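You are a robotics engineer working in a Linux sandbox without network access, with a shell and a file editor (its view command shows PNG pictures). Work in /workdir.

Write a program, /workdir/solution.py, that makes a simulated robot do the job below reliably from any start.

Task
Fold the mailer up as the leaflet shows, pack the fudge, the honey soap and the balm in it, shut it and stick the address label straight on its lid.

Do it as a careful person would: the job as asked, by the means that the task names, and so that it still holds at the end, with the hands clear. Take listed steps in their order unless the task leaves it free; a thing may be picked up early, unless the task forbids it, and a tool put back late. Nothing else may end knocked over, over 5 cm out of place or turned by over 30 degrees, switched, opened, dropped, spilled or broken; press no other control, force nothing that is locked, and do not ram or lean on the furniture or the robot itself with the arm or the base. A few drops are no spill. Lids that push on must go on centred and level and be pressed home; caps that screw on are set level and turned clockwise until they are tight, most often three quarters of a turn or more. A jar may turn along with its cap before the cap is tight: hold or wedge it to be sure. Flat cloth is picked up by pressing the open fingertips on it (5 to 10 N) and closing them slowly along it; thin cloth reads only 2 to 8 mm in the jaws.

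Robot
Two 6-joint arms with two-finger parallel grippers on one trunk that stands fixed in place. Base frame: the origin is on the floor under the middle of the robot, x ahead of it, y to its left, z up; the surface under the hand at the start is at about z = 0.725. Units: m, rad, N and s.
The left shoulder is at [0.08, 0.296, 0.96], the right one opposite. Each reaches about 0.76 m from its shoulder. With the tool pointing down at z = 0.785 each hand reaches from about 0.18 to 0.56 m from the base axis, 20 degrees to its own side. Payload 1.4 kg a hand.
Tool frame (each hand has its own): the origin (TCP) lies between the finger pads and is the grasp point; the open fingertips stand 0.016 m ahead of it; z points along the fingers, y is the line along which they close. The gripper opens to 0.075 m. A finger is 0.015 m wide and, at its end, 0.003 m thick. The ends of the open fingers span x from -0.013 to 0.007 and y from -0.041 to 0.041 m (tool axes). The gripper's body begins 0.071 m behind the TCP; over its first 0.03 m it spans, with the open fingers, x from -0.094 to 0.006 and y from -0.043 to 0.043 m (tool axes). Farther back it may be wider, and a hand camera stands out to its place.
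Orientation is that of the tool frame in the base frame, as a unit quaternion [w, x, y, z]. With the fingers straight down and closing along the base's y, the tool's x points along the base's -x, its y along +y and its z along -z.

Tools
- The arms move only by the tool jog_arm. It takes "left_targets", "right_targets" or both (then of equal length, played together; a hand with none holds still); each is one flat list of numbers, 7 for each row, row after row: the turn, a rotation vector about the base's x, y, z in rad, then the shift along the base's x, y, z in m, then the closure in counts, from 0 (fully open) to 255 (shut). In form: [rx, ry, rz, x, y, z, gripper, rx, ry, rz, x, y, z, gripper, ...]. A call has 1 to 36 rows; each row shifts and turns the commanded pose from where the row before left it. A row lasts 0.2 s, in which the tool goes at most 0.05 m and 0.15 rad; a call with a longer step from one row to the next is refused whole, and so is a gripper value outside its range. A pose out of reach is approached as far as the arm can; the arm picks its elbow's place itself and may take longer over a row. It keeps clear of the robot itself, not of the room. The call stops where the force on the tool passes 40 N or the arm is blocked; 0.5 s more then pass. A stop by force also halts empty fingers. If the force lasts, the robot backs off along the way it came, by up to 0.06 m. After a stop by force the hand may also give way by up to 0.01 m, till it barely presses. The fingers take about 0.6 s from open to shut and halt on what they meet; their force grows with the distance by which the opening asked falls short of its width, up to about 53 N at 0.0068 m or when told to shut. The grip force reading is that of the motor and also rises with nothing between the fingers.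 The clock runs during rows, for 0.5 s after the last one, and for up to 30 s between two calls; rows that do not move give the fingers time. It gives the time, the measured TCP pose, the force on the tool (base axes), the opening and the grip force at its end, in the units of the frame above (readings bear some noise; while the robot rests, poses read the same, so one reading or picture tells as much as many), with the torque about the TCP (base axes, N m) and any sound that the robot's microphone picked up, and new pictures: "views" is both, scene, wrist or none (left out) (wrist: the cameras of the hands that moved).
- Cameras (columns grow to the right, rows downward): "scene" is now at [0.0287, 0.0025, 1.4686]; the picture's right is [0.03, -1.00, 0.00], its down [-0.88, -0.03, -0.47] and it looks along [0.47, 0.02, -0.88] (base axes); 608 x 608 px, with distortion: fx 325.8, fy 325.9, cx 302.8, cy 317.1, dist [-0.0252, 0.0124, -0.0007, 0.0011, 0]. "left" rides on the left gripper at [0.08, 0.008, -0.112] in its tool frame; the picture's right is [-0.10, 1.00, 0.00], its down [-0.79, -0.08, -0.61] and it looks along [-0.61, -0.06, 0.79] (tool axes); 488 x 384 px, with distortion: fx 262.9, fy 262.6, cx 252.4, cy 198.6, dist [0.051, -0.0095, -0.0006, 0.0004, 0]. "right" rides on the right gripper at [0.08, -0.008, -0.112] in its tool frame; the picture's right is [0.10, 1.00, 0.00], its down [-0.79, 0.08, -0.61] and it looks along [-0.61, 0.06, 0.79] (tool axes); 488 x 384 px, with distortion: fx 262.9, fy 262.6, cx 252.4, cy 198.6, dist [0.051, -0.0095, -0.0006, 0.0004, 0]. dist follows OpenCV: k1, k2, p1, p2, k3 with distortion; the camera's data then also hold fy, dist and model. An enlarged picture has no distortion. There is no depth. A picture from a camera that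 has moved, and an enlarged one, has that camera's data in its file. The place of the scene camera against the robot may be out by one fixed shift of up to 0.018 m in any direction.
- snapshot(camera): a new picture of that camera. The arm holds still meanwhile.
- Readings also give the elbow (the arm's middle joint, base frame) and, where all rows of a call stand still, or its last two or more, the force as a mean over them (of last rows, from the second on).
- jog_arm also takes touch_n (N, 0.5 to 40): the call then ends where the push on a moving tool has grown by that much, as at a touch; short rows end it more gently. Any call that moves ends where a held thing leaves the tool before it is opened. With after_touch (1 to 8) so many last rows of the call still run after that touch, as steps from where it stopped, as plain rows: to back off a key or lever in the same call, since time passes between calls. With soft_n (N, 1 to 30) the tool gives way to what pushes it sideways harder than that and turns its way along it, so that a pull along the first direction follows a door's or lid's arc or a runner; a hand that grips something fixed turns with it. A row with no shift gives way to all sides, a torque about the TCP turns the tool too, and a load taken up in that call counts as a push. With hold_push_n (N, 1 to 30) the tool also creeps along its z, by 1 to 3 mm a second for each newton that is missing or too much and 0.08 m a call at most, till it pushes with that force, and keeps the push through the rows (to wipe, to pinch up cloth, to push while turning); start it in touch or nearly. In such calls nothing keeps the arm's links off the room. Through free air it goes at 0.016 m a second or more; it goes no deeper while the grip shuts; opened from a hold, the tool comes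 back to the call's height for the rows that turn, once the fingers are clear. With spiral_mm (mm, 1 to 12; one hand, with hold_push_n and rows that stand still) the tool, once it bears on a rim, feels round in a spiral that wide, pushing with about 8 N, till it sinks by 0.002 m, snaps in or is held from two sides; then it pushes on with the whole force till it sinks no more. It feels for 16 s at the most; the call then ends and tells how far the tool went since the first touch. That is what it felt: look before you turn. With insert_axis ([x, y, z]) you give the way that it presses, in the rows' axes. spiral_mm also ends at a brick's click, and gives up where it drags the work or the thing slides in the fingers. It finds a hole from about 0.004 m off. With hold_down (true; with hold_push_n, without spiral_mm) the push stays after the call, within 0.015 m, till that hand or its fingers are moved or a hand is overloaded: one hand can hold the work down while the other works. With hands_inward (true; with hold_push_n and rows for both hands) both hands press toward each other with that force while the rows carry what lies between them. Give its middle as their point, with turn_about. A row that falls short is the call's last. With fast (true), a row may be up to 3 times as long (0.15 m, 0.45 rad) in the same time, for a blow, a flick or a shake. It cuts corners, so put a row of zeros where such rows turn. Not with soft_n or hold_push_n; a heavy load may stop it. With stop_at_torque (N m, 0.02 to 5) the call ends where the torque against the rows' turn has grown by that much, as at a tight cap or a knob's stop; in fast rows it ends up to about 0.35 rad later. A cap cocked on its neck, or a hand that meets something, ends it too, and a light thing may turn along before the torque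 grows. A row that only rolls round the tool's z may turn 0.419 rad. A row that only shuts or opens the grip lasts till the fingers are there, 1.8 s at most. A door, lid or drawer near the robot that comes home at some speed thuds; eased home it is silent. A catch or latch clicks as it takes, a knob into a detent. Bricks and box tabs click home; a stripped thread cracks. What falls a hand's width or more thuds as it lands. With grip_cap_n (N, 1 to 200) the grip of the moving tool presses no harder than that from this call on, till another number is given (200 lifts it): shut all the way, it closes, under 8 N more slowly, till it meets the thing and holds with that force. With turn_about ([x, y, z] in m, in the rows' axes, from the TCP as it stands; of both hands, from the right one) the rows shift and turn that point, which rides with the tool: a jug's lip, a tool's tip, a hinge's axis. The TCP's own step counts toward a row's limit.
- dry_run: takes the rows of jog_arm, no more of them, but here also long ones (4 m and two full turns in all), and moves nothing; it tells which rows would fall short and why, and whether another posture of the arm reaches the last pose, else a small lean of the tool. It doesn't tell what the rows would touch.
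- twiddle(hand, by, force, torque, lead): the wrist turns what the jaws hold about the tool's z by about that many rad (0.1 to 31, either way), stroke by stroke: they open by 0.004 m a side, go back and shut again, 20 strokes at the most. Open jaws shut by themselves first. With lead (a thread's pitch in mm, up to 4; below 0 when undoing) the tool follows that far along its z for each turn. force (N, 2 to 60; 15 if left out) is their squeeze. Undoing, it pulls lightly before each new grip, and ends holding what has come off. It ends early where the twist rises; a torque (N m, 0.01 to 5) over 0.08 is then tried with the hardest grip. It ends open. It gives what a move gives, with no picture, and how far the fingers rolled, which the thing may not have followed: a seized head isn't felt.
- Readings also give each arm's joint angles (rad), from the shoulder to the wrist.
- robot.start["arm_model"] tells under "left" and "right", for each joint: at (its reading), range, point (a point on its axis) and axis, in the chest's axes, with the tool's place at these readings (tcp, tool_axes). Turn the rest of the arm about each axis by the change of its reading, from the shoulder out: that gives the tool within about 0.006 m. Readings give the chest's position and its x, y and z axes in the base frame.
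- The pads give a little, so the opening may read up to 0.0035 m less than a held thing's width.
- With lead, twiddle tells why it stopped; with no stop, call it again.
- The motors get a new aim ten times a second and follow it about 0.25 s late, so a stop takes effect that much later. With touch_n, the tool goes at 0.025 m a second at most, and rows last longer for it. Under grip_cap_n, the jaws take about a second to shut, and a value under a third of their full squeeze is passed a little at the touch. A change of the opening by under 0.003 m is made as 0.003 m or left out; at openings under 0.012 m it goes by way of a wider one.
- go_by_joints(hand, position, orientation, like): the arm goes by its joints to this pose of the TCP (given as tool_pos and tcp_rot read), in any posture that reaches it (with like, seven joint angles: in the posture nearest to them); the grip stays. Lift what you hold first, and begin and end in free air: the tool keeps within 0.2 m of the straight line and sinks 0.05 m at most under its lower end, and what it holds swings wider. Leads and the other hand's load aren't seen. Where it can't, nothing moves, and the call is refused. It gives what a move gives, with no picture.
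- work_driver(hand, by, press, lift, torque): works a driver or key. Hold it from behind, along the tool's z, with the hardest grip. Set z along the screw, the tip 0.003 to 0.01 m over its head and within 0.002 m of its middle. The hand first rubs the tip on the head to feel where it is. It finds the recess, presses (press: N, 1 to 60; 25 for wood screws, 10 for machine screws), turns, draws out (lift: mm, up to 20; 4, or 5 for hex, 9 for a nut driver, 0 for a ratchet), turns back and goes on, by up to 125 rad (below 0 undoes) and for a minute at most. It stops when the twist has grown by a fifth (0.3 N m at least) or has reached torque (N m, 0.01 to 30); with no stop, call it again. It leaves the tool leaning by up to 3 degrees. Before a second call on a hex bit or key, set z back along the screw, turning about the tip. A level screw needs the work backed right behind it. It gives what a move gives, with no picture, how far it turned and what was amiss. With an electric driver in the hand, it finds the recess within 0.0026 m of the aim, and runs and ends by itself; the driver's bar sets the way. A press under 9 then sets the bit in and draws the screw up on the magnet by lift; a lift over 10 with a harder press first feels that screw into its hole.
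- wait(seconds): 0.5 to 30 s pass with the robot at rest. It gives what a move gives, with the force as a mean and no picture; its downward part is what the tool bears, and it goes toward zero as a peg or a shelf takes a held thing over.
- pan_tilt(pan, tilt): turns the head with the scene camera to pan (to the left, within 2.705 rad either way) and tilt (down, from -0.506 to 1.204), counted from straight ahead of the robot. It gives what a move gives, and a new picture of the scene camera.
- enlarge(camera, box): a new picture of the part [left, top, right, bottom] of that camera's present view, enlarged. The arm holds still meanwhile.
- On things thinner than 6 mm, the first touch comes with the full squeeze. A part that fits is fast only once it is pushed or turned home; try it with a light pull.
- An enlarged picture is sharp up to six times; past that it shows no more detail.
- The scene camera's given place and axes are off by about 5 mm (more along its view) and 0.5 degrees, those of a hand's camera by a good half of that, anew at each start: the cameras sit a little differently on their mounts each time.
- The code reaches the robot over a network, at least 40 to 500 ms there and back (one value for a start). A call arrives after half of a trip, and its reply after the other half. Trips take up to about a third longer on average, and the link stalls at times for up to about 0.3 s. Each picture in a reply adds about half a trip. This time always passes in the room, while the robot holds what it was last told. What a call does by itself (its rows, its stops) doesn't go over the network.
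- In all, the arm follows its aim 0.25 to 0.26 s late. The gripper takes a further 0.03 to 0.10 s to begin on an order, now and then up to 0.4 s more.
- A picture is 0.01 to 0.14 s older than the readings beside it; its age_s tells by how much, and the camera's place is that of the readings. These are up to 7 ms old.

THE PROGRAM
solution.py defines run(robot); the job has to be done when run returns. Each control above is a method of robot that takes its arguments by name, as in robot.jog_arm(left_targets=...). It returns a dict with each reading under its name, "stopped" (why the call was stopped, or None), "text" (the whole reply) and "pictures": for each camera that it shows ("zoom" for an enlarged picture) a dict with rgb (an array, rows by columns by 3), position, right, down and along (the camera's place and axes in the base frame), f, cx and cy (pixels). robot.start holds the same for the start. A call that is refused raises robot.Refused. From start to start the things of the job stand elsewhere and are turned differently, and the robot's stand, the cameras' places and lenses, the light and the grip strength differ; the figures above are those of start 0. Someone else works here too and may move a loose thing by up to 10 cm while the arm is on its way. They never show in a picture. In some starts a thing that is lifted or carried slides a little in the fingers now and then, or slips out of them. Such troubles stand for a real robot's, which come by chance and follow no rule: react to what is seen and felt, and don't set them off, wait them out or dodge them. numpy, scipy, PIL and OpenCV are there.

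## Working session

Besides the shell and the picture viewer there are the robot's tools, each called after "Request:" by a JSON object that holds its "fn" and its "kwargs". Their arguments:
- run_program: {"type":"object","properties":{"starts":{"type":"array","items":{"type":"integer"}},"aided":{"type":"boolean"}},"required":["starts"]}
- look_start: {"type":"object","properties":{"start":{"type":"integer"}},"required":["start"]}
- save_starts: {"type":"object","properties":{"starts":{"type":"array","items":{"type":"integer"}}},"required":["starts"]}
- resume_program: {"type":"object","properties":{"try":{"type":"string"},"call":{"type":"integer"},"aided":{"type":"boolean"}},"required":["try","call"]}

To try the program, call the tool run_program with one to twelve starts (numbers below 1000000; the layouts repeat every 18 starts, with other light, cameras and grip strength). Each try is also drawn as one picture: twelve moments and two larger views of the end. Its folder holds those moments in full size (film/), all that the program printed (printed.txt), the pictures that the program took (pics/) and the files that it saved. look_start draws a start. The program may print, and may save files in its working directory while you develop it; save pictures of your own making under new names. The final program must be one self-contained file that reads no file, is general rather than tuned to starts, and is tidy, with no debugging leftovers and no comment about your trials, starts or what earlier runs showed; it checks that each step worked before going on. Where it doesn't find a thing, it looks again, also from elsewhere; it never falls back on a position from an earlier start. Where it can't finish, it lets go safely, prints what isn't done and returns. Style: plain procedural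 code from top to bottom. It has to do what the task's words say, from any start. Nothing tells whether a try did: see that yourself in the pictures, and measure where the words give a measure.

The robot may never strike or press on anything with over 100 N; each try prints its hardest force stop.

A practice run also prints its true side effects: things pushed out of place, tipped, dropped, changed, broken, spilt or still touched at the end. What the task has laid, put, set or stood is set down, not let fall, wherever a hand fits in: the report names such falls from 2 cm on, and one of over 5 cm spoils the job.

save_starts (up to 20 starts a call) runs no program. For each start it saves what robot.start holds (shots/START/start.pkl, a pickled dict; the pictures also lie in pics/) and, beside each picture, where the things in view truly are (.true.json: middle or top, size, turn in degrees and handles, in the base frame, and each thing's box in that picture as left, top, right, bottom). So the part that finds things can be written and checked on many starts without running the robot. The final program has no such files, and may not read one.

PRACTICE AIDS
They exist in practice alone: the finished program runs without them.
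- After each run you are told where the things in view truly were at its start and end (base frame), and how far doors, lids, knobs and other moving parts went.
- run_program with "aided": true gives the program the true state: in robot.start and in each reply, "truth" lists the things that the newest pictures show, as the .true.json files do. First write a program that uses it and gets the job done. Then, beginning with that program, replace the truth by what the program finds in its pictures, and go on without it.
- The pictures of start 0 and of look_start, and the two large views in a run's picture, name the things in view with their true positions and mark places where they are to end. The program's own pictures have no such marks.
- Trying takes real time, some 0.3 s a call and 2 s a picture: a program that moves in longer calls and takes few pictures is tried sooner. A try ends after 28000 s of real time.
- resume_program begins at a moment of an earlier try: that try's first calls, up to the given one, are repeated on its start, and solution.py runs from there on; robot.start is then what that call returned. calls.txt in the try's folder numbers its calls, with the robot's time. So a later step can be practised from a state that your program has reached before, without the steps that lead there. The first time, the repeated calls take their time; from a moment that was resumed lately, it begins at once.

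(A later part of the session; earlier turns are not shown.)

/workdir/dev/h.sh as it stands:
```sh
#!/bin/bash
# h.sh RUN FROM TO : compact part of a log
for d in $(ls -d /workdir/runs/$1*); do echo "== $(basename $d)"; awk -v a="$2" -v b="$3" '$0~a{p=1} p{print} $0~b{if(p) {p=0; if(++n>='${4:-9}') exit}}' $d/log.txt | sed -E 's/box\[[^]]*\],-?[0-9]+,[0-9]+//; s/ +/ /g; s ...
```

Request:
{"fn": "run_program", "kwargs": {"starts": [3,5,9,10], "aided": true}}

```text
start 3: the program ran to its end; ended at 1339 s after 642 calls; force stops 0; side effects: gift lid is still touched; gift flap is still touched; picture: runs/110_start3/film.png
truly, at the start (base frame, m): mailer middle [0.273, -0.121, 0.726], turned -97.0 degrees; fudge middle [0.429, 0.136, 0.734], turned -81.0 degrees; mailer inside top [0.277, -0.121, 0.728], turned -97.0 degrees; honey soap middle [0.207, 0.241, 0.734], turned 128.0 degrees; balm middle [0.36, 0.41, 0.734], turned 176.0 degrees; address label middle [0.34, -0.417, 0.8], turned -118.0 degrees; mailer back wall middle [0.36, -0.131, 0.726], turned to -0.0 degrees (shut 90.0, open 0.0); mailer lid middle [0.446, -0.141, 0.726], turned to -0.0 degrees (shut 90.0, open 0.0); mailer right back ear middle [0.345, -0.245, 0.726], turned to 0.0 degrees (shut 90.0, open 0.0); mailer left back ear middle [0.372, -0.017, 0.726], turned to 0.0 degrees (shut 90.0, open 0.0); mailer right lid wing middle [0.434, -0.246, 0.726], turned to 0.0 degrees (shut 90.0, open 0.0); mailer left lid wing middle [0.459, -0.037, 0.726], turned to 0.0 degrees (shut 90.0, open 0.0); mailer right outer wall middle [0.258, -0.245, 0.726], turned to -0.0 degrees (shut 90.0, open 0.0); mailer tuck flap middle [0.528, -0.151, 0.726], turned to -0.0 degrees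 (shut 90.0, open 0.0); mailer left outer wall middle [0.287, 0.003, 0.726], turned to -0.0 degrees (shut 90.0, open 0.0); mailer left inner wall middle [0.296, 0.072, 0.726], turned to 0.0 degrees (shut 90.0, open 0.0)
truly, at the end (base frame, m): mailer middle [0.266, -0.443, 0.875], turned 159.0 degrees; fudge middle [0.226, -0.437, 0.901], turned -109.0 degrees; mailer inside top [0.265, -0.447, 0.877], turned 159.0 degrees; honey soap middle [0.264, -0.463, 0.886], turned -109.0 degrees; balm middle [0.303, -0.49, 0.871], turned -26.0 degrees; address label middle [0.34, -0.417, 0.8], turned -118.0 degrees; mailer lid middle [0.284, -0.509, 0.991], turned to -8.4 degrees (shut 90.0, open 0.0); mailer tuck flap middle [0.311, -0.493, 1.045], turned to 89.5 degrees (shut 90.0, open 0.0); mailer right lid wing middle [0.223, -0.46, 1.02], turned to 94.6 degrees (shut 90.0, open 0.0); mailer left lid wing middle [0.363, -0.515, 0.967], turned to 95.3 degrees (shut 90.0, open 0.0); mailer back wall middle [0.258, -0.498, 0.91], turned to 88.8 degrees (shut 90.0, open 0.0); mailer right wall top middle [0.208, -0.414, 0.964], turned to 91.7 degrees (shut 90.0, open 0.0); mailer left wall top middle [0.367, -0.476, 0.904], turned to 90.8 degrees (shut 90.0, open 0.0); mailer right outer wall middle [0.195, -0.412, 0.936], turned to 89.6 degrees (shut 90.0, open 0.0); mailer front wall middle [0.295, -0.391, 0.899], turned to 90.6 degrees (shut 90.0, open 0.0); mailer left back ear middle [0.345, -0.505, 0.877], turned to 89.5 degrees (shut 90.0, open 0.0)
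truly, parts that move: mailer back wall turns from 90 (shut) to 0 (open) degrees: -0 at the start, -0.1 to 152 on the way, 88.8 at the end; mailer lid turns from 90 (shut) to 0 (open) degrees: -0 at the start, -49.4 to 56.2 on the way, -8.4 at the end; mailer right back ear turns from 90 (shut) to 0 (open) degrees: 0 at the start, -26.1 to 148.4 on the way, 89.5 at the end; mailer left back ear turns from 90 (shut) to 0 (open) degrees: 0 at the start, -42.2 to 149.3 on the way, 89.5 at the end; mailer right lid wing turns from 90 (shut) to 0 (open) degrees: 0 at the start, 0 to 161.8 on the way, 94.6 at the end; mailer left lid wing turns from 90 (shut) to 0 (open) degrees: 0 at the start, 0 to 161.9 on the way, 95.3 at the end; mailer right outer wall turns from 90 (shut) to 0 (open) degrees: -0 at the start, -0 to 90.4 on the way, 89.6 at the end; mailer tuck flap turns from 90 (shut) to 0 (open) degrees: -0 at the start, -1.2 to 119.3 on the way, 89.5 at the end
FAILED shut the mailer is not where it was
FAILED shut the left hand cannot reach [709.  -5. 867.]

start 5: the program ran to its end; ended at 1226 s after 728 calls; force stops 0; side effects: none; picture: runs/110_start5/film.png
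truly, at the start (base frame, m): mailer middle [0.306, -0.028, 0.726], turned -120.0 degrees; fudge middle [0.445, 0.267, 0.734], turned 16.0 degrees; mailer inside top [0.309, -0.03, 0.728], turned -120.0 degrees; honey soap middle [0.288, 0.272, 0.734], turned 141.0 degrees; balm middle [0.5, 0.152, 0.734], turned 79.0 degrees; address label middle [0.359, -0.339, 0.8], turned -110.0 degrees; mailer back wall middle [0.382, -0.072, 0.726], turned to -0.0 degrees (shut 90.0, open 0.0); mailer right back ear middle [0.323, -0.171, 0.726], turned to 0.0 degrees (shut 90.0, open 0.0); mailer right outer wall middle [0.243, -0.137, 0.726], turned to -0.0 degrees (shut 90.0, open 0.0); mailer front wall middle [0.23, 0.016, 0.726], turned to 0.0 degrees (shut 90.0, open 0.0); mailer lid middle [0.457, -0.116, 0.726], turned to -0.0 degrees (shut 90.0, open 0.0); mailer right wall top middle [0.226, -0.167, 0.726], turned to 0.0 degrees (shut 90.0, open 0.0); mailer left back ear middle [0.438, 0.028, 0.726], turned to 0.0 degrees (shut 90.0, open 0.0); mailer right front ear middle [0.173, -0.084, 0.726], turned to -0.0 degrees (shut 90.0, open 0.0); mailer right lid wing middle [0.404, -0.207, 0.726], turned to 0.0 degrees (shut 90.0, open 0.0); mailer left outer wall middle [0.368, 0.08, 0.726], turned to -0.0 degrees (shut 90.0, open 0.0)
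truly, at the end (base frame, m): mailer middle [0.375, 0.036, 0.726], turned -102.0 degrees; balm middle [0.395, 0.086, 0.737], turned 22.0 degrees; address label middle [0.376, 0.016, 0.789], turned -102.0 degrees; label feeder middle [0.397, -0.353, 0.762], turned -110.0 degrees; mailer left wall top middle [0.394, 0.124, 0.79], turned to 88.8 degrees (shut 90.0, open 0.0); mailer left front ear middle [0.363, 0.131, 0.757], turned to 89.5 degrees (shut 90.0, open 0.0); mailer left outer wall middle [0.395, 0.127, 0.758], turned to 89.6 degrees (shut 90.0, open 0.0); mailer left inner wall middle [0.393, 0.12, 0.759], turned to 90.6 degrees (shut 90.0, open 0.0); mailer left lid wing middle [0.393, 0.115, 0.764], turned to 92.8 degrees (shut 90.0, open 0.0)
truly, parts that move: mailer back wall turns from 90 (shut) to 0 (open) degrees: -0 at the start, -0.1 to 152.5 on the way, 90.9 at the end; mailer right back ear turns from 90 (shut) to 0 (open) degrees: 0 at the start, -27.1 to 149.4 on the way, 89.5 at the end; mailer right outer wall turns from 90 (shut) to 0 (open) degrees: -0 at the start, -0.1 to 90.4 on the way, 89.6 at the end; mailer front wall turns from 90 (shut) to 0 (open) degrees: 0 at the start, 0 to 139 on the way, 89.5 at the end; mailer lid turns from 90 (shut) to 0 (open) degrees: -0 at the start, -50.4 to 91.5 on the way, 91.5 at the end; mailer right wall top turns from 90 (shut) to 0 (open) degrees: 0 at the start, 0 to 99.5 on the way, 91.5 at the end; mailer left back ear turns from 90 (shut) to 0 (open) degrees: 0 at the start, -42.9 to 150.3 on the way, 89.5 at the end; mailer right front ear turns from 90 (shut) to 0 (open) degrees: -0 at the start, -8.4 to 149.5 on the way, 89.5 at the end
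ALL DONE

start 9: the program ran to its end; ended at 769 s after 380 calls; force stops 0; side effects: none; picture: runs/110_start9/film.png
truly, at the start (base frame, m): mailer middle [0.238, 0.126, 0.726], turned -107.0 degrees; fudge middle [0.485, 0.291, 0.734], turned -143.0 degrees; mailer inside top [0.242, 0.125, 0.728], turned -107.0 degrees; honey soap middle [0.392, 0.468, 0.734], turned -57.0 degrees; balm middle [0.295, 0.441, 0.734], turned 144.0 degrees; address label middle [0.39, -0.19, 0.8], turned -124.0 degrees; mailer right back ear middle [0.288, -0.009, 0.726], turned to 0.0 degrees (shut 90.0, open 0.0); mailer right outer wall middle [0.202, 0.007, 0.726], turned to -0.0 degrees (shut 90.0, open 0.0); mailer right wall top middle [0.192, -0.027, 0.726], turned to 0.0 degrees (shut 90.0, open 0.0); mailer right lid wing middle [0.375, -0.025, 0.726], turned to 0.0 degrees (shut 90.0, open 0.0); mailer right inner wall middle [0.182, -0.06, 0.726], turned to 0.0 degrees (shut 90.0, open 0.0); mailer back wall middle [0.322, 0.101, 0.726], turned to -0.0 degrees (shut 90.0, open 0.0); mailer left inner wall middle [0.294, 0.312, 0.726], turned to 0.0 degrees (shut 90.0, open 0.0); mailer lid middle [0.405, 0.076, 0.726], turned to -0.0 degrees (shut 90.0, open 0.0); mailer left wall top middle [0.284, 0.279, 0.726], turned to 0.0 degrees (shut 90.0, open 0.0); mailer front wall middle [0.154, 0.152, 0.726], turned to 0.0 degrees (shut 90.0, open 0.0)
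truly, at the end (base frame, m): mailer middle [0.368, 0.069, 0.727], turned -95.0 degrees; fudge middle [0.525, 0.409, 0.734], turned -179.0 degrees; mailer inside top [0.372, 0.068, 0.728], turned -95.0 degrees; honey soap middle [0.392, 0.468, 0.734], turned -57.0 degrees; balm middle [0.295, 0.441, 0.734], turned 144.0 degrees; address label middle [0.39, -0.19, 0.8], turned -124.0 degrees; mailer left inner wall middle [0.386, 0.262, 0.727], turned to -0.0 degrees (shut 90.0, open 0.0); mailer left wall top middle [0.383, 0.228, 0.727], turned to 0.3 degrees (shut 90.0, open 0.0); label feeder middle [0.423, -0.212, 0.762], turned -124.0 degrees; mailer left front ear middle [0.292, 0.191, 0.727], turned to 0.0 degrees (shut 90.0, open 0.0); mailer left lid wing middle [0.469, 0.161, 0.84], turned to 35.2 degrees (shut 90.0, open 0.0); mailer left outer wall middle [0.38, 0.193, 0.726], turned to -0.0 degrees (shut 90.0, open 0.0); mailer left back ear middle [0.449, 0.175, 0.754], turned to -19.6 degrees (shut 90.0, open 0.0)
truly, parts that move: mailer right back ear turns from 90 (shut) to 0 (open) degrees: 0 at the start, -26.1 to 0.1 on the way, -25.9 at the end; mailer right outer wall turns from 90 (shut) to 0 (open) degrees: -0 at the start, -0 to 0.1 on the way, -0 at the end; mailer right wall top turns from 90 (shut) to 0 (open) degrees: 0 at the start, 0 to 0.5 on the way, 0.2 at the end; mailer right lid wing turns from 90 (shut) to 0 (open) degrees: 0 at the start, 0 to 0.3 on the way, 0.3 at the end; mailer right inner wall turns from 90 (shut) to 0 (open) degrees: 0 at the start, -0.2 to 0.3 on the way, -0.2 at the end; mailer back wall turns from 90 (shut) to 0 (open) degrees: -0 at the start, -0.1 to 152 on the way, 77.9 at the end; mailer left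 inner wall turns from 90 (shut) to 0 (open) degrees: 0 at the start, 0 to 0 on the way, -0 at the end; mailer lid turns from 90 (shut) to 0 (open) degrees: -0 at the start, -48.6 to 8.7 on the way, -24.7 at the end
FAILED second the mailer did not slide where it should
FAILED second the mailer did not slide where it should

start 10: the program ran to its end; ended at 93 s after 60 calls; force stops 0; side effects: none; picture: runs/110_start10/film.png
truly, at the start (base frame, m): mailer middle [0.356, 0.037, 0.726], turned -87.0 degrees; fudge middle [0.516, 0.345, 0.734], turned 92.0 degrees; mailer inside top [0.36, 0.037, 0.728], turned -87.0 degrees; honey soap middle [0.426, 0.271, 0.734], turned 115.0 degrees; balm middle [0.246, 0.252, 0.734], turned 143.0 degrees; address label middle [0.521, -0.294, 0.8], turned -111.0 degrees; mailer right front ear middle [0.276, -0.082, 0.726], turned to -0.0 degrees (shut 90.0, open 0.0); mailer front wall middle [0.269, 0.033, 0.726], turned to 0.0 degrees (shut 90.0, open 0.0); mailer right outer wall middle [0.363, -0.088, 0.726], turned to -0.0 degrees (shut 90.0, open 0.0); mailer right wall top middle [0.365, -0.122, 0.726], turned to 0.0 degrees (shut 90.0, open 0.0); mailer right inner wall middle [0.366, -0.157, 0.726], turned to 0.0 degrees (shut 90.0, open 0.0); mailer left inner wall middle [0.346, 0.231, 0.726], turned to 0.0 degrees (shut 90.0, open 0.0); mailer left wall top middle [0.348, 0.197, 0.726], turned to 0.0 degrees (shut 90.0, open 0.0); mailer left outer wall middle [0.35, 0.162, 0.726], turned to -0.0 degrees (shut 90.0, open 0.0); mailer left front ear middle [0.264, 0.148, 0.726], turned to -0.0 degrees (shut 90.0, open 0.0); mailer right back ear middle [0.449, -0.073, 0.726],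 turned to 0.0 degrees (shut 90.0, open 0.0)
truly, at the end (base frame, m): mailer middle [0.356, 0.037, 0.726], turned -87.0 degrees; fudge middle [0.516, 0.345, 0.734], turned 92.0 degrees; mailer inside top [0.36, 0.037, 0.728], turned -87.0 degrees; honey soap middle [0.426, 0.271, 0.734], turned 115.0 degrees; balm middle [0.246, 0.252, 0.734], turned 143.0 degrees; address label middle [0.521, -0.294, 0.8], turned -111.0 degrees; mailer right front ear middle [0.276, -0.082, 0.726], turned to -0.0 degrees (shut 90.0, open 0.0); mailer right outer wall middle [0.363, -0.088, 0.726], turned to -0.0 degrees (shut 90.0, open 0.0); mailer right wall top middle [0.365, -0.122, 0.726], turned to 0.0 degrees (shut 90.0, open 0.0); mailer front wall middle [0.269, 0.033, 0.726], turned to 0.0 degrees (shut 90.0, open 0.0); mailer right inner wall middle [0.366, -0.157, 0.726], turned to 0.0 degrees (shut 90.0, open 0.0); mailer right back ear middle [0.449, -0.073, 0.726], turned to 0.0 degrees (shut 90.0, open 0.0); mailer back wall middle [0.444, 0.042, 0.726], turned to -0.0 degrees (shut 90.0, open 0.0); mailer left front ear middle [0.264, 0.148, 0.726], turned to -0.0 degrees (shut 90.0, open 0.0); mailer left outer wall middle [0.35, 0.162, 0.726], turned to -0.0 degrees (shut 90.0, open 0.0); mailer right lid wing middle [0.536, -0.059, 0.726], turned to 0.0 degrees (shut 90.0, open 0.0)
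truly, parts that move: mailer right front ear turns from 90 (shut) to 0 (open) degrees: -0 at the start, -0 to -0 on the way, -0 at the end; mailer front wall turns from 90 (shut) to 0 (open) degrees: 0 at the start, 0 to 0 on the way, 0 at the end; mailer right outer wall turns from 90 (shut) to 0 (open) degrees: -0 at the start, -0 to -0 on the way, -0 at the end; mailer right wall top turns from 90 (shut) to 0 (open) degrees: 0 at the start, 0 to 0 on the way, 0 at the end; mailer right inner wall turns from 90 (shut) to 0 (open) degrees: 0 at the start, 0 to 0 on the way, 0 at the end; mailer left inner wall turns from 90 (shut) to 0 (open) degrees: 0 at the start, 0 to 0 on the way, 0 at the end; mailer left wall top turns from 90 (shut) to 0 (open) degrees: 0 at the start, 0 to 0 on the way, 0 at the end; mailer left outer wall turns from 90 (shut) to 0 (open) degrees: -0 at the start, -0 to -0 on the way, -0 at the end
FAILED calibrate the right hand cannot reach [ 300. -480.  980.]
FAILED calibrate the right hand cannot reach [ 300. -480.  980.]
```

```bash
cd /workdir && dev/h.sh 110_start3 'MARK balm' 'FAILED' 1 260 | grep -E "SEEN|place|stop|SHORT|note|tuck|^T |MARK" | cut -c1-180;  dev/h.sh 110_start3 'MARK lwing' 'FAILED' 1 260 | sed -E 's/(Lbe|Lfe|Li|Lo|Lt|Rbe|Rfe|Ri|Ro|Rt)=-?[0-9]+ ?//g' | cut -c1-170; tail -8 runs/110_start10/log.txt | cut -c1-200
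```

```text
cpu 1.7 MARK balm call 521 t 1073.8
 SEEN [411.2 5. ] 3.3 lw=34 l=-26
 SEEN [412.7 4.5] 3.4 lw=34 l=-23
T 541 B=90 F=90 Lbe=90 Lfe=90 Li=88 Lw=32 Lo=90 Lt=93 L=-25 Rfe=90
 tuck 80.7998617496763
cpu 1.3 MARK tuck call 546 t 1135.1
 SEEN [411.4 3.4] 4.6 lw=34 l=-23
 SEEN [412. 3.6] 4.7 lw=35 l=-13 rw=99
T 568 B=90 F=90 Lbe=90 Lfe=90 Li=88 Lw=32 Lo=90 Lt=92 L=-13 Rfe=90
cpu 1.6 MARK rwing call 573 t 1197.4
 SEEN [411.2 3.9] 4.7 lw=34 l=-12 rw=99
 SEEN [411.8 3.6] 4.4 lw=98 l=-12 rw=99
T 594 B=90 F=90 Lfe=90 L=-12 Rbe=90 Rfe=90 Ri=87 Rw=95 Ro=90 Rt=94
cpu 1.5 MARK lwing call 599 t 1255.6
 [stop] 611 stopped in row 2 (right hand): the held thing left the tool; the commanded pose is now the measured one
== 110_start3
cpu 1.5 MARK lwing call 599 t 1255.6
 rim L [-11. 92.5 64.3] aim[-11.3 100.5 55.6] F[-2.7 1.3 9.6] w0.0 T 603 B=90 F=90 Lw=97 L=-12 T=63
 behind R [62.8 -7.5 141.1] aim[62.9 -8. 138.4] F[0.6 -0.8 1.4] w74.9 T 605 F=90 Lw=97 L=-12 Rw=95 T=63
 (0, 15, 75.0, 28) R [31.9 -7.8 135.1] aim[29.5 -8.5 134.3] F[3.5 1.1 -0.8] w75.0 T 606 Lw=97 L=-2 Rw=95 T=63
 (15, 10) R [4.3 -7.5 135.2] aim[-1.7 -8.9 133.1] F[3.3 1.5 -0.7] w75.0 T 607 Lw=97 L=10 Rw=95 T=63
 (28, 3) R [-12.9 -9.1 133.8] aim[-22.6 -9.4 130.8] F[-0.5 -1.5 1.1] w75.0 T 608 Lw=97 L=22 Rw=95 T=63
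 (40, -6) R [-22.8 -8.2 132.6] aim[-39.9 -8.2 127.7] F[-2.8 -2.5 7.4] w75.0 T 609 Lw=97 L=29 Rw=95 T=61
 (48, -12) R [-22.9 -10.3 132.5] aim[-54.3 -7.6 123.1] F[0.5 -3. 22.8] w75.2 T 610 Lw=97 L=27 Rw=95 T=60
 [stop] 611 stopped in row 2 (right hand): the held thing left the tool; the commanded pose is now the measured one
 (48, -10, 62.0) R [-28.8 -5.7 114.1] aim[-62.9 -5.7 114.8] F[11.7 -0.6 4. ] w62.7 T 612 B=91 Lw=97 L=-1 Rw=95 T=76
 (50, 80) R [-26.4 -6.8 112.9] aim[-60.4 -8.3 114.8] F[3.9 -4.1 4.8] w54.2 T 613 B=91 Lw=97 L=-9 Rw=95 T=82
 (51, 92) R [-32.7 -5.9 110.4] aim[-59.1 -11.1 109. ] F[10.2 1.3 0.6] w54.1 T 614 B=91 Lw=97 Rw=95 T=82
 (52, 103) R [-39.2 -8.1 108.1] aim[-32. -12.8 106.8] F[2.6 1.9 2.8] w51.7 T 617 B=91 Lw=96 L=-5 Rw=95 T=90
 (54, 114) R [-27.7 -7.6 106.2] aim[-16. -12.9 106.5] F[3. 2.8 1.1] w51.5 T 618 B=90 Lw=96 L=-4 Rw=95 T=100
 (62, 116) R [-17.6 -8.4 104.7] aim[-16.9 -13.6 97.4] F[1.2 1.4 6.4] w51.5 T 619 B=90 Lw=96 L=-2 Rw=95 T=111
 (71, 112) R [-12.1 -6.8 104.7] aim[-32. -13.9 74.8] F[-0.6 -5. 18.7] w51.4 T 620 B=90 Lw=95 L=3 Rw=95 T=119
 (73, 18, 43.0) R [-12.1 -6.5 92. ] aim[-63.5 -16.5 58.6] F[3.9 -7. 25.6] w51.4 T 621 B=90 Lw=95 L=3 Rw=95 T=112
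 (76, 12, 48.0) R [-59.8 3.2 72.8] aim[-97.2 -19.6 56.1] F[4.6 0.3 17.9] w52.2 T 622 B=86 F=90 Lw=95 L=55 Rw=95 T=89
 (83, 8, 50.0) R [-55. 1.2 70.8] aim[-84. -29.9 55.7] F[2.3 1.5 16.2] w52.2 T 623 B=85 F=90 Lw=95 L=56 Rw=95 T=90
 (90, 5, 50.0) R [-46.5 -0.5 66.9] aim[-76.7 -38.8 49.6] F[3.6 1.3 21.2] w52.2 T 624 B=84 F=91 Lw=95 L=56 Rw=95 T=93
 (92, 5, 50.0) R [-44.7 -2.6 61. ] aim[-77.6 -46.4 44.6] F[4.5 3.6 22.3] w52.2 T 625 B=84 F=91 Lw=95 L=56 Rw=95 T=95
 held R [-43.4 -3.9 61.6] aim[-77.6 -46.4 44.6] F[5.1 2.8 22.3] w52.0 T 626 B=84 F=91 Lw=95 L=56 Rw=95 T=96
 look 0.9233 False
 look 0.3088 True
FAILED shut the mailer is not where it was
   look 0.0013 False
   blank [0.5 0. ]
cpu 2.8 MARK cal left call 33 t 48.8
right 9 [ 0.1  0.7 -0.2 -5.7 -0.2 -1.  -0.6 -0.9  0. ] [-15.3  -9.1   1.8] [ 0.3 -3.2  1.6]
FAILED calibrate the right hand cannot reach [ 300. -480.  980.]
T 54  box[356, 37, 726],-87,0
FAILED calibrate the right hand cannot reach [ 300. -480.  980.]
T 59  box[356, 37, 726],-87,0
```

```bash
cd /workdir && dev/h.sh 110_start9 'MARK back' 'FAILED' 1 330 | grep -v "^ look" | cut -c1-330; dev/h.sh 110_start5 'MARK lwing' 'MARK shut' 1 260 | sed -E 's/(Lbe|Lfe|Li|Lo|Lt|Rbe|Rfe|Ri|Ro|Rt)=-?[0-9]+ ?//g' | cut -c1-170
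```

```text
== 110_start9
cpu 4.7 MARK back call 187 t 360.8
 place [378.4 75.6 0. ] 810.7 staying inf 76 [(52, ['fold_ear', 'lead', 'move', 'mime'], 15, -13), (47, ['rehearse', 'tray_steps', 'raise_front_wall', 'mind'], 60, 7), (44, ['fold_ear', 'go', 'move', 'mime'], 15, -11)]
 drag {'left': (-5, 125, -90, 14), 'right': (-5, 125, -90, 14)} True 290.2654298645306 0.0
 detour right (0, 0, 60) (0.5,) 26 22
 SEEN [344.7 71.7] -1.5 lw=36 b=80 l=-28 lbe=-20 rbe=-26
T 201 Lbe=-20 Lw=35
 drag {'left': (-5, 125, -90, 14), 'right': (-5, 125, -90, 14)} True 320.35077721327946 0.0
 detour right (0, 0, 60) (0.5,) 26 22
 SEEN [362.1 74.9] -5.6 lw=36 b=79 l=-28 lbe=-20 rbe=-25
T 215 Lbe=-20 Lw=35
 drag {'left': (-5, 125, -90, 14), 'right': (-5, 125, -90, 14)} True 308.58104578478395 0.0
 detour right (0, 0, 60) (0.5,) 26 22
 SEEN [362.6 75. ] -5.8 lw=36 b=79 l=-28 lbe=-20 rbe=-25
T 230 Lbe=-20 Lw=35
 drag {'left': (-5, 125, -90, 14), 'right': (-5, 125, -90, 14)} True 309.33649207374066 0.0
 detour right (0, 0, 60) (0.5,) 26 22
 SEEN [363. 75.1] -5.8 lw=36 b=79 l=-28 lbe=-20 rbe=-25
T 246 Lbe=-20 Lw=35
 drag {'left': (-5, 125, -90, 14), 'right': (-5, 125, -90, 14)} True 310.5098050178059 0.0
 detour right (0, 0, 60) (0.5,) 26 22
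 SEEN [363.1 75.2] -5.9 lw=36 b=79 l=-28 lbe=-20 rbe=-25
T 262 Lbe=-20 Lw=35
 drag {'left': (-5, 125, -90, 14), 'right': (-5, 125, -90, 14)} True 311.0897576519075 0.0
 detour right (0, 0, 60) (0.5,) 26 22
 SEEN [363.4 75.2] -5.9 lw=36 b=79 l=-28 lbe=-20 rbe=-25
T 277 Lbe=-20 Lw=35
FAILED second the mailer did not slide where it should
== 110_start5
cpu 1.3 MARK lwing call 639 t 1088.9
 rim L [-11.1 91.9 65.6] aim[-9.8 99.8 56.3] F[-0.7 0.7 9.8] w0.0 T 643 B=90 F=90 Lw=94 L=-13 T=63
 behind R [62.2 -8.6 140.7] aim[64.5 -8. 137.8] F[-0.3 0.8 2.1] w75.0 T 645 F=90 Lw=94 L=-8 Rw=95 T=81
 (0, 15, 75.0, 28) R [33.5 -7.7 134.5] aim[31.8 -7.2 134.3] F[1.6 1. -0.6] w75.0 T 646 Lw=94 L=-3 Rw=95 T=71
 (15, 10) R [4.6 -7.2 135.6] aim[-1.1 -7.6 133.7] F[5.5 3.2 -1. ] w75.0 T 647 Lw=94 L=10 Rw=95 T=71
 (28, 3) R [-13.3 -8.1 134.1] aim[-22.4 -8.6 131. ] F[-1.9 -2.3 0. ] w75.0 T 648 Lw=94 L=23 Rw=95 T=71
 (40, -6) R [-23.5 -7.5 134.1] aim[-39.3 -8.5 127.7] F[-2.5 -4.1 8.2] w75.2 T 649 Lw=94 L=30 Rw=95 T=69
 (48, -12) R [-24.9 -9.6 133.4] aim[-53.1 -8.7 121.2] F[-1. -4. 22.4] w75.2 T 650 F=90 Lw=94 L=28 Rw=95 T=68
 (48, -10, 62.0) R [-5.6 -5.3 119. ] aim[-59.8 -7.5 111.8] F[5.1 -3.2 15.7] w62.8 T 651 Lw=94 L=16 Rw=95 T=112
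 (50, 80) R [-52.3 -5.3 109.4] aim[-80.6 -12.5 108.3] F[8.9 1. 5.1] w48.7 T 652 Lw=94 L=46 Rw=95 T=122
 (51, 92) R [-49.7 -7.1 109.4] aim[-53.6 -15.9 105.9] F[2.9 3.5 2.6] w43.5 T 653 Lw=94 L=47 Rw=95 T=123
 [stop] 656 stopped in row 3 (right hand): the held thing left the tool; the commanded pose is now the measured one
 (52, 103) R [-31.9 -15.3 106.8] aim[-27.5 -17. 105.8] F[-2.6 -1.2 2.8] w37.8 T 657 B=91 F=90 Lw=93 L=49 Rw=95 T=127
 (54, 114) R [-21.4 -11.9 104.8] aim[-18.5 -9.7 105.9] F[1.1 2.2 1.1] w33.4 T 658 F=90 Lw=93 L=51 Rw=95 T=134
 (62, 116) R [-25.5 -8.9 96. ] aim[-24.9 -5.9 96.7] F[1.2 1.4 1.9] w33.4 T 659 F=90 Lw=93 L=58 Rw=95 T=133
 (71, 112) R [-28.3 -6. 86.1] aim[-31.8 -5.1 82.1] F[0.4 -1. 3. ] w33.8 T 660 F=90 Lw=93 L=65 Rw=95 T=132
 (73, 18, 43.0) R [-33.9 -3.2 85. ] aim[-42.5 -7.1 78.3] F[-1.6 -1.4 2.8] w43.5 T 661 F=90 Lw=93 L=67 Rw=95 T=116
 (76, 12, 48.0) R [-39.5 -4.6 80.9] aim[-51.9 -11.9 74. ] F[-0.8 -1.6 3.7] w46.6 T 662 F=90 Lw=93 L=72 Rw=95 T=105
 (83, 8, 50.0) R [-47.7 -7.9 70.9] aim[-58.8 -15.4 65.8] F[-2.2 -2.2 3.5] w49.8 T 663 F=90 Lw=93 L=83 Rw=95 T=96
 (90, 5, 50.0) R [-49. -7.6 66.6] aim[-58.3 -15.3 58.7] F[-1.9 -2.4 9.3] w49.6 T 664 B=91 F=89 L=87 Rw=95 T=93
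 (92, 5, 50.0) R [-48. -8.3 61.6] aim[-56.3 -15.9 52.7] F[-1.8 -1.9 13.3] w49.8 T 665 B=91 F=89 L=91 Rw=95 T=88
 held R [-48.5 -8.4 60.8] aim[-56.3 -15.9 52.7] F[-1.2 -0.8 12. ] w49.8 T 666 B=91 F=90 L=92 Rw=95 T=88
 look 0.181 False
 look 0.0 True
 SEEN [395.8 36.3] -11.8 lw=95 l=92 rw=93
T 675 Lw=93 
cpu 3.4 MARK shut call 675 t 1147.6
```

```bash
cd /workdir; ls; wc -l src/*
```

```text
dev
pics
runs
shots
solution.py
src
start0
  132 src/10_base.py
  168 src/20_arm.py
   70 src/30_cam.py
   40 src/35_model.py
  113 src/40_blank.py
  128 src/45_track.py
   93 src/46_things.py
  222 src/48_route.py
   80 src/50_start.py
  211 src/60_handling.py
  342 src/70_fold.py
  183 src/78_pack.py
   53 src/80_shut.py
   79 src/90_label.py
  135 src/95_job.py
 2049 total
```

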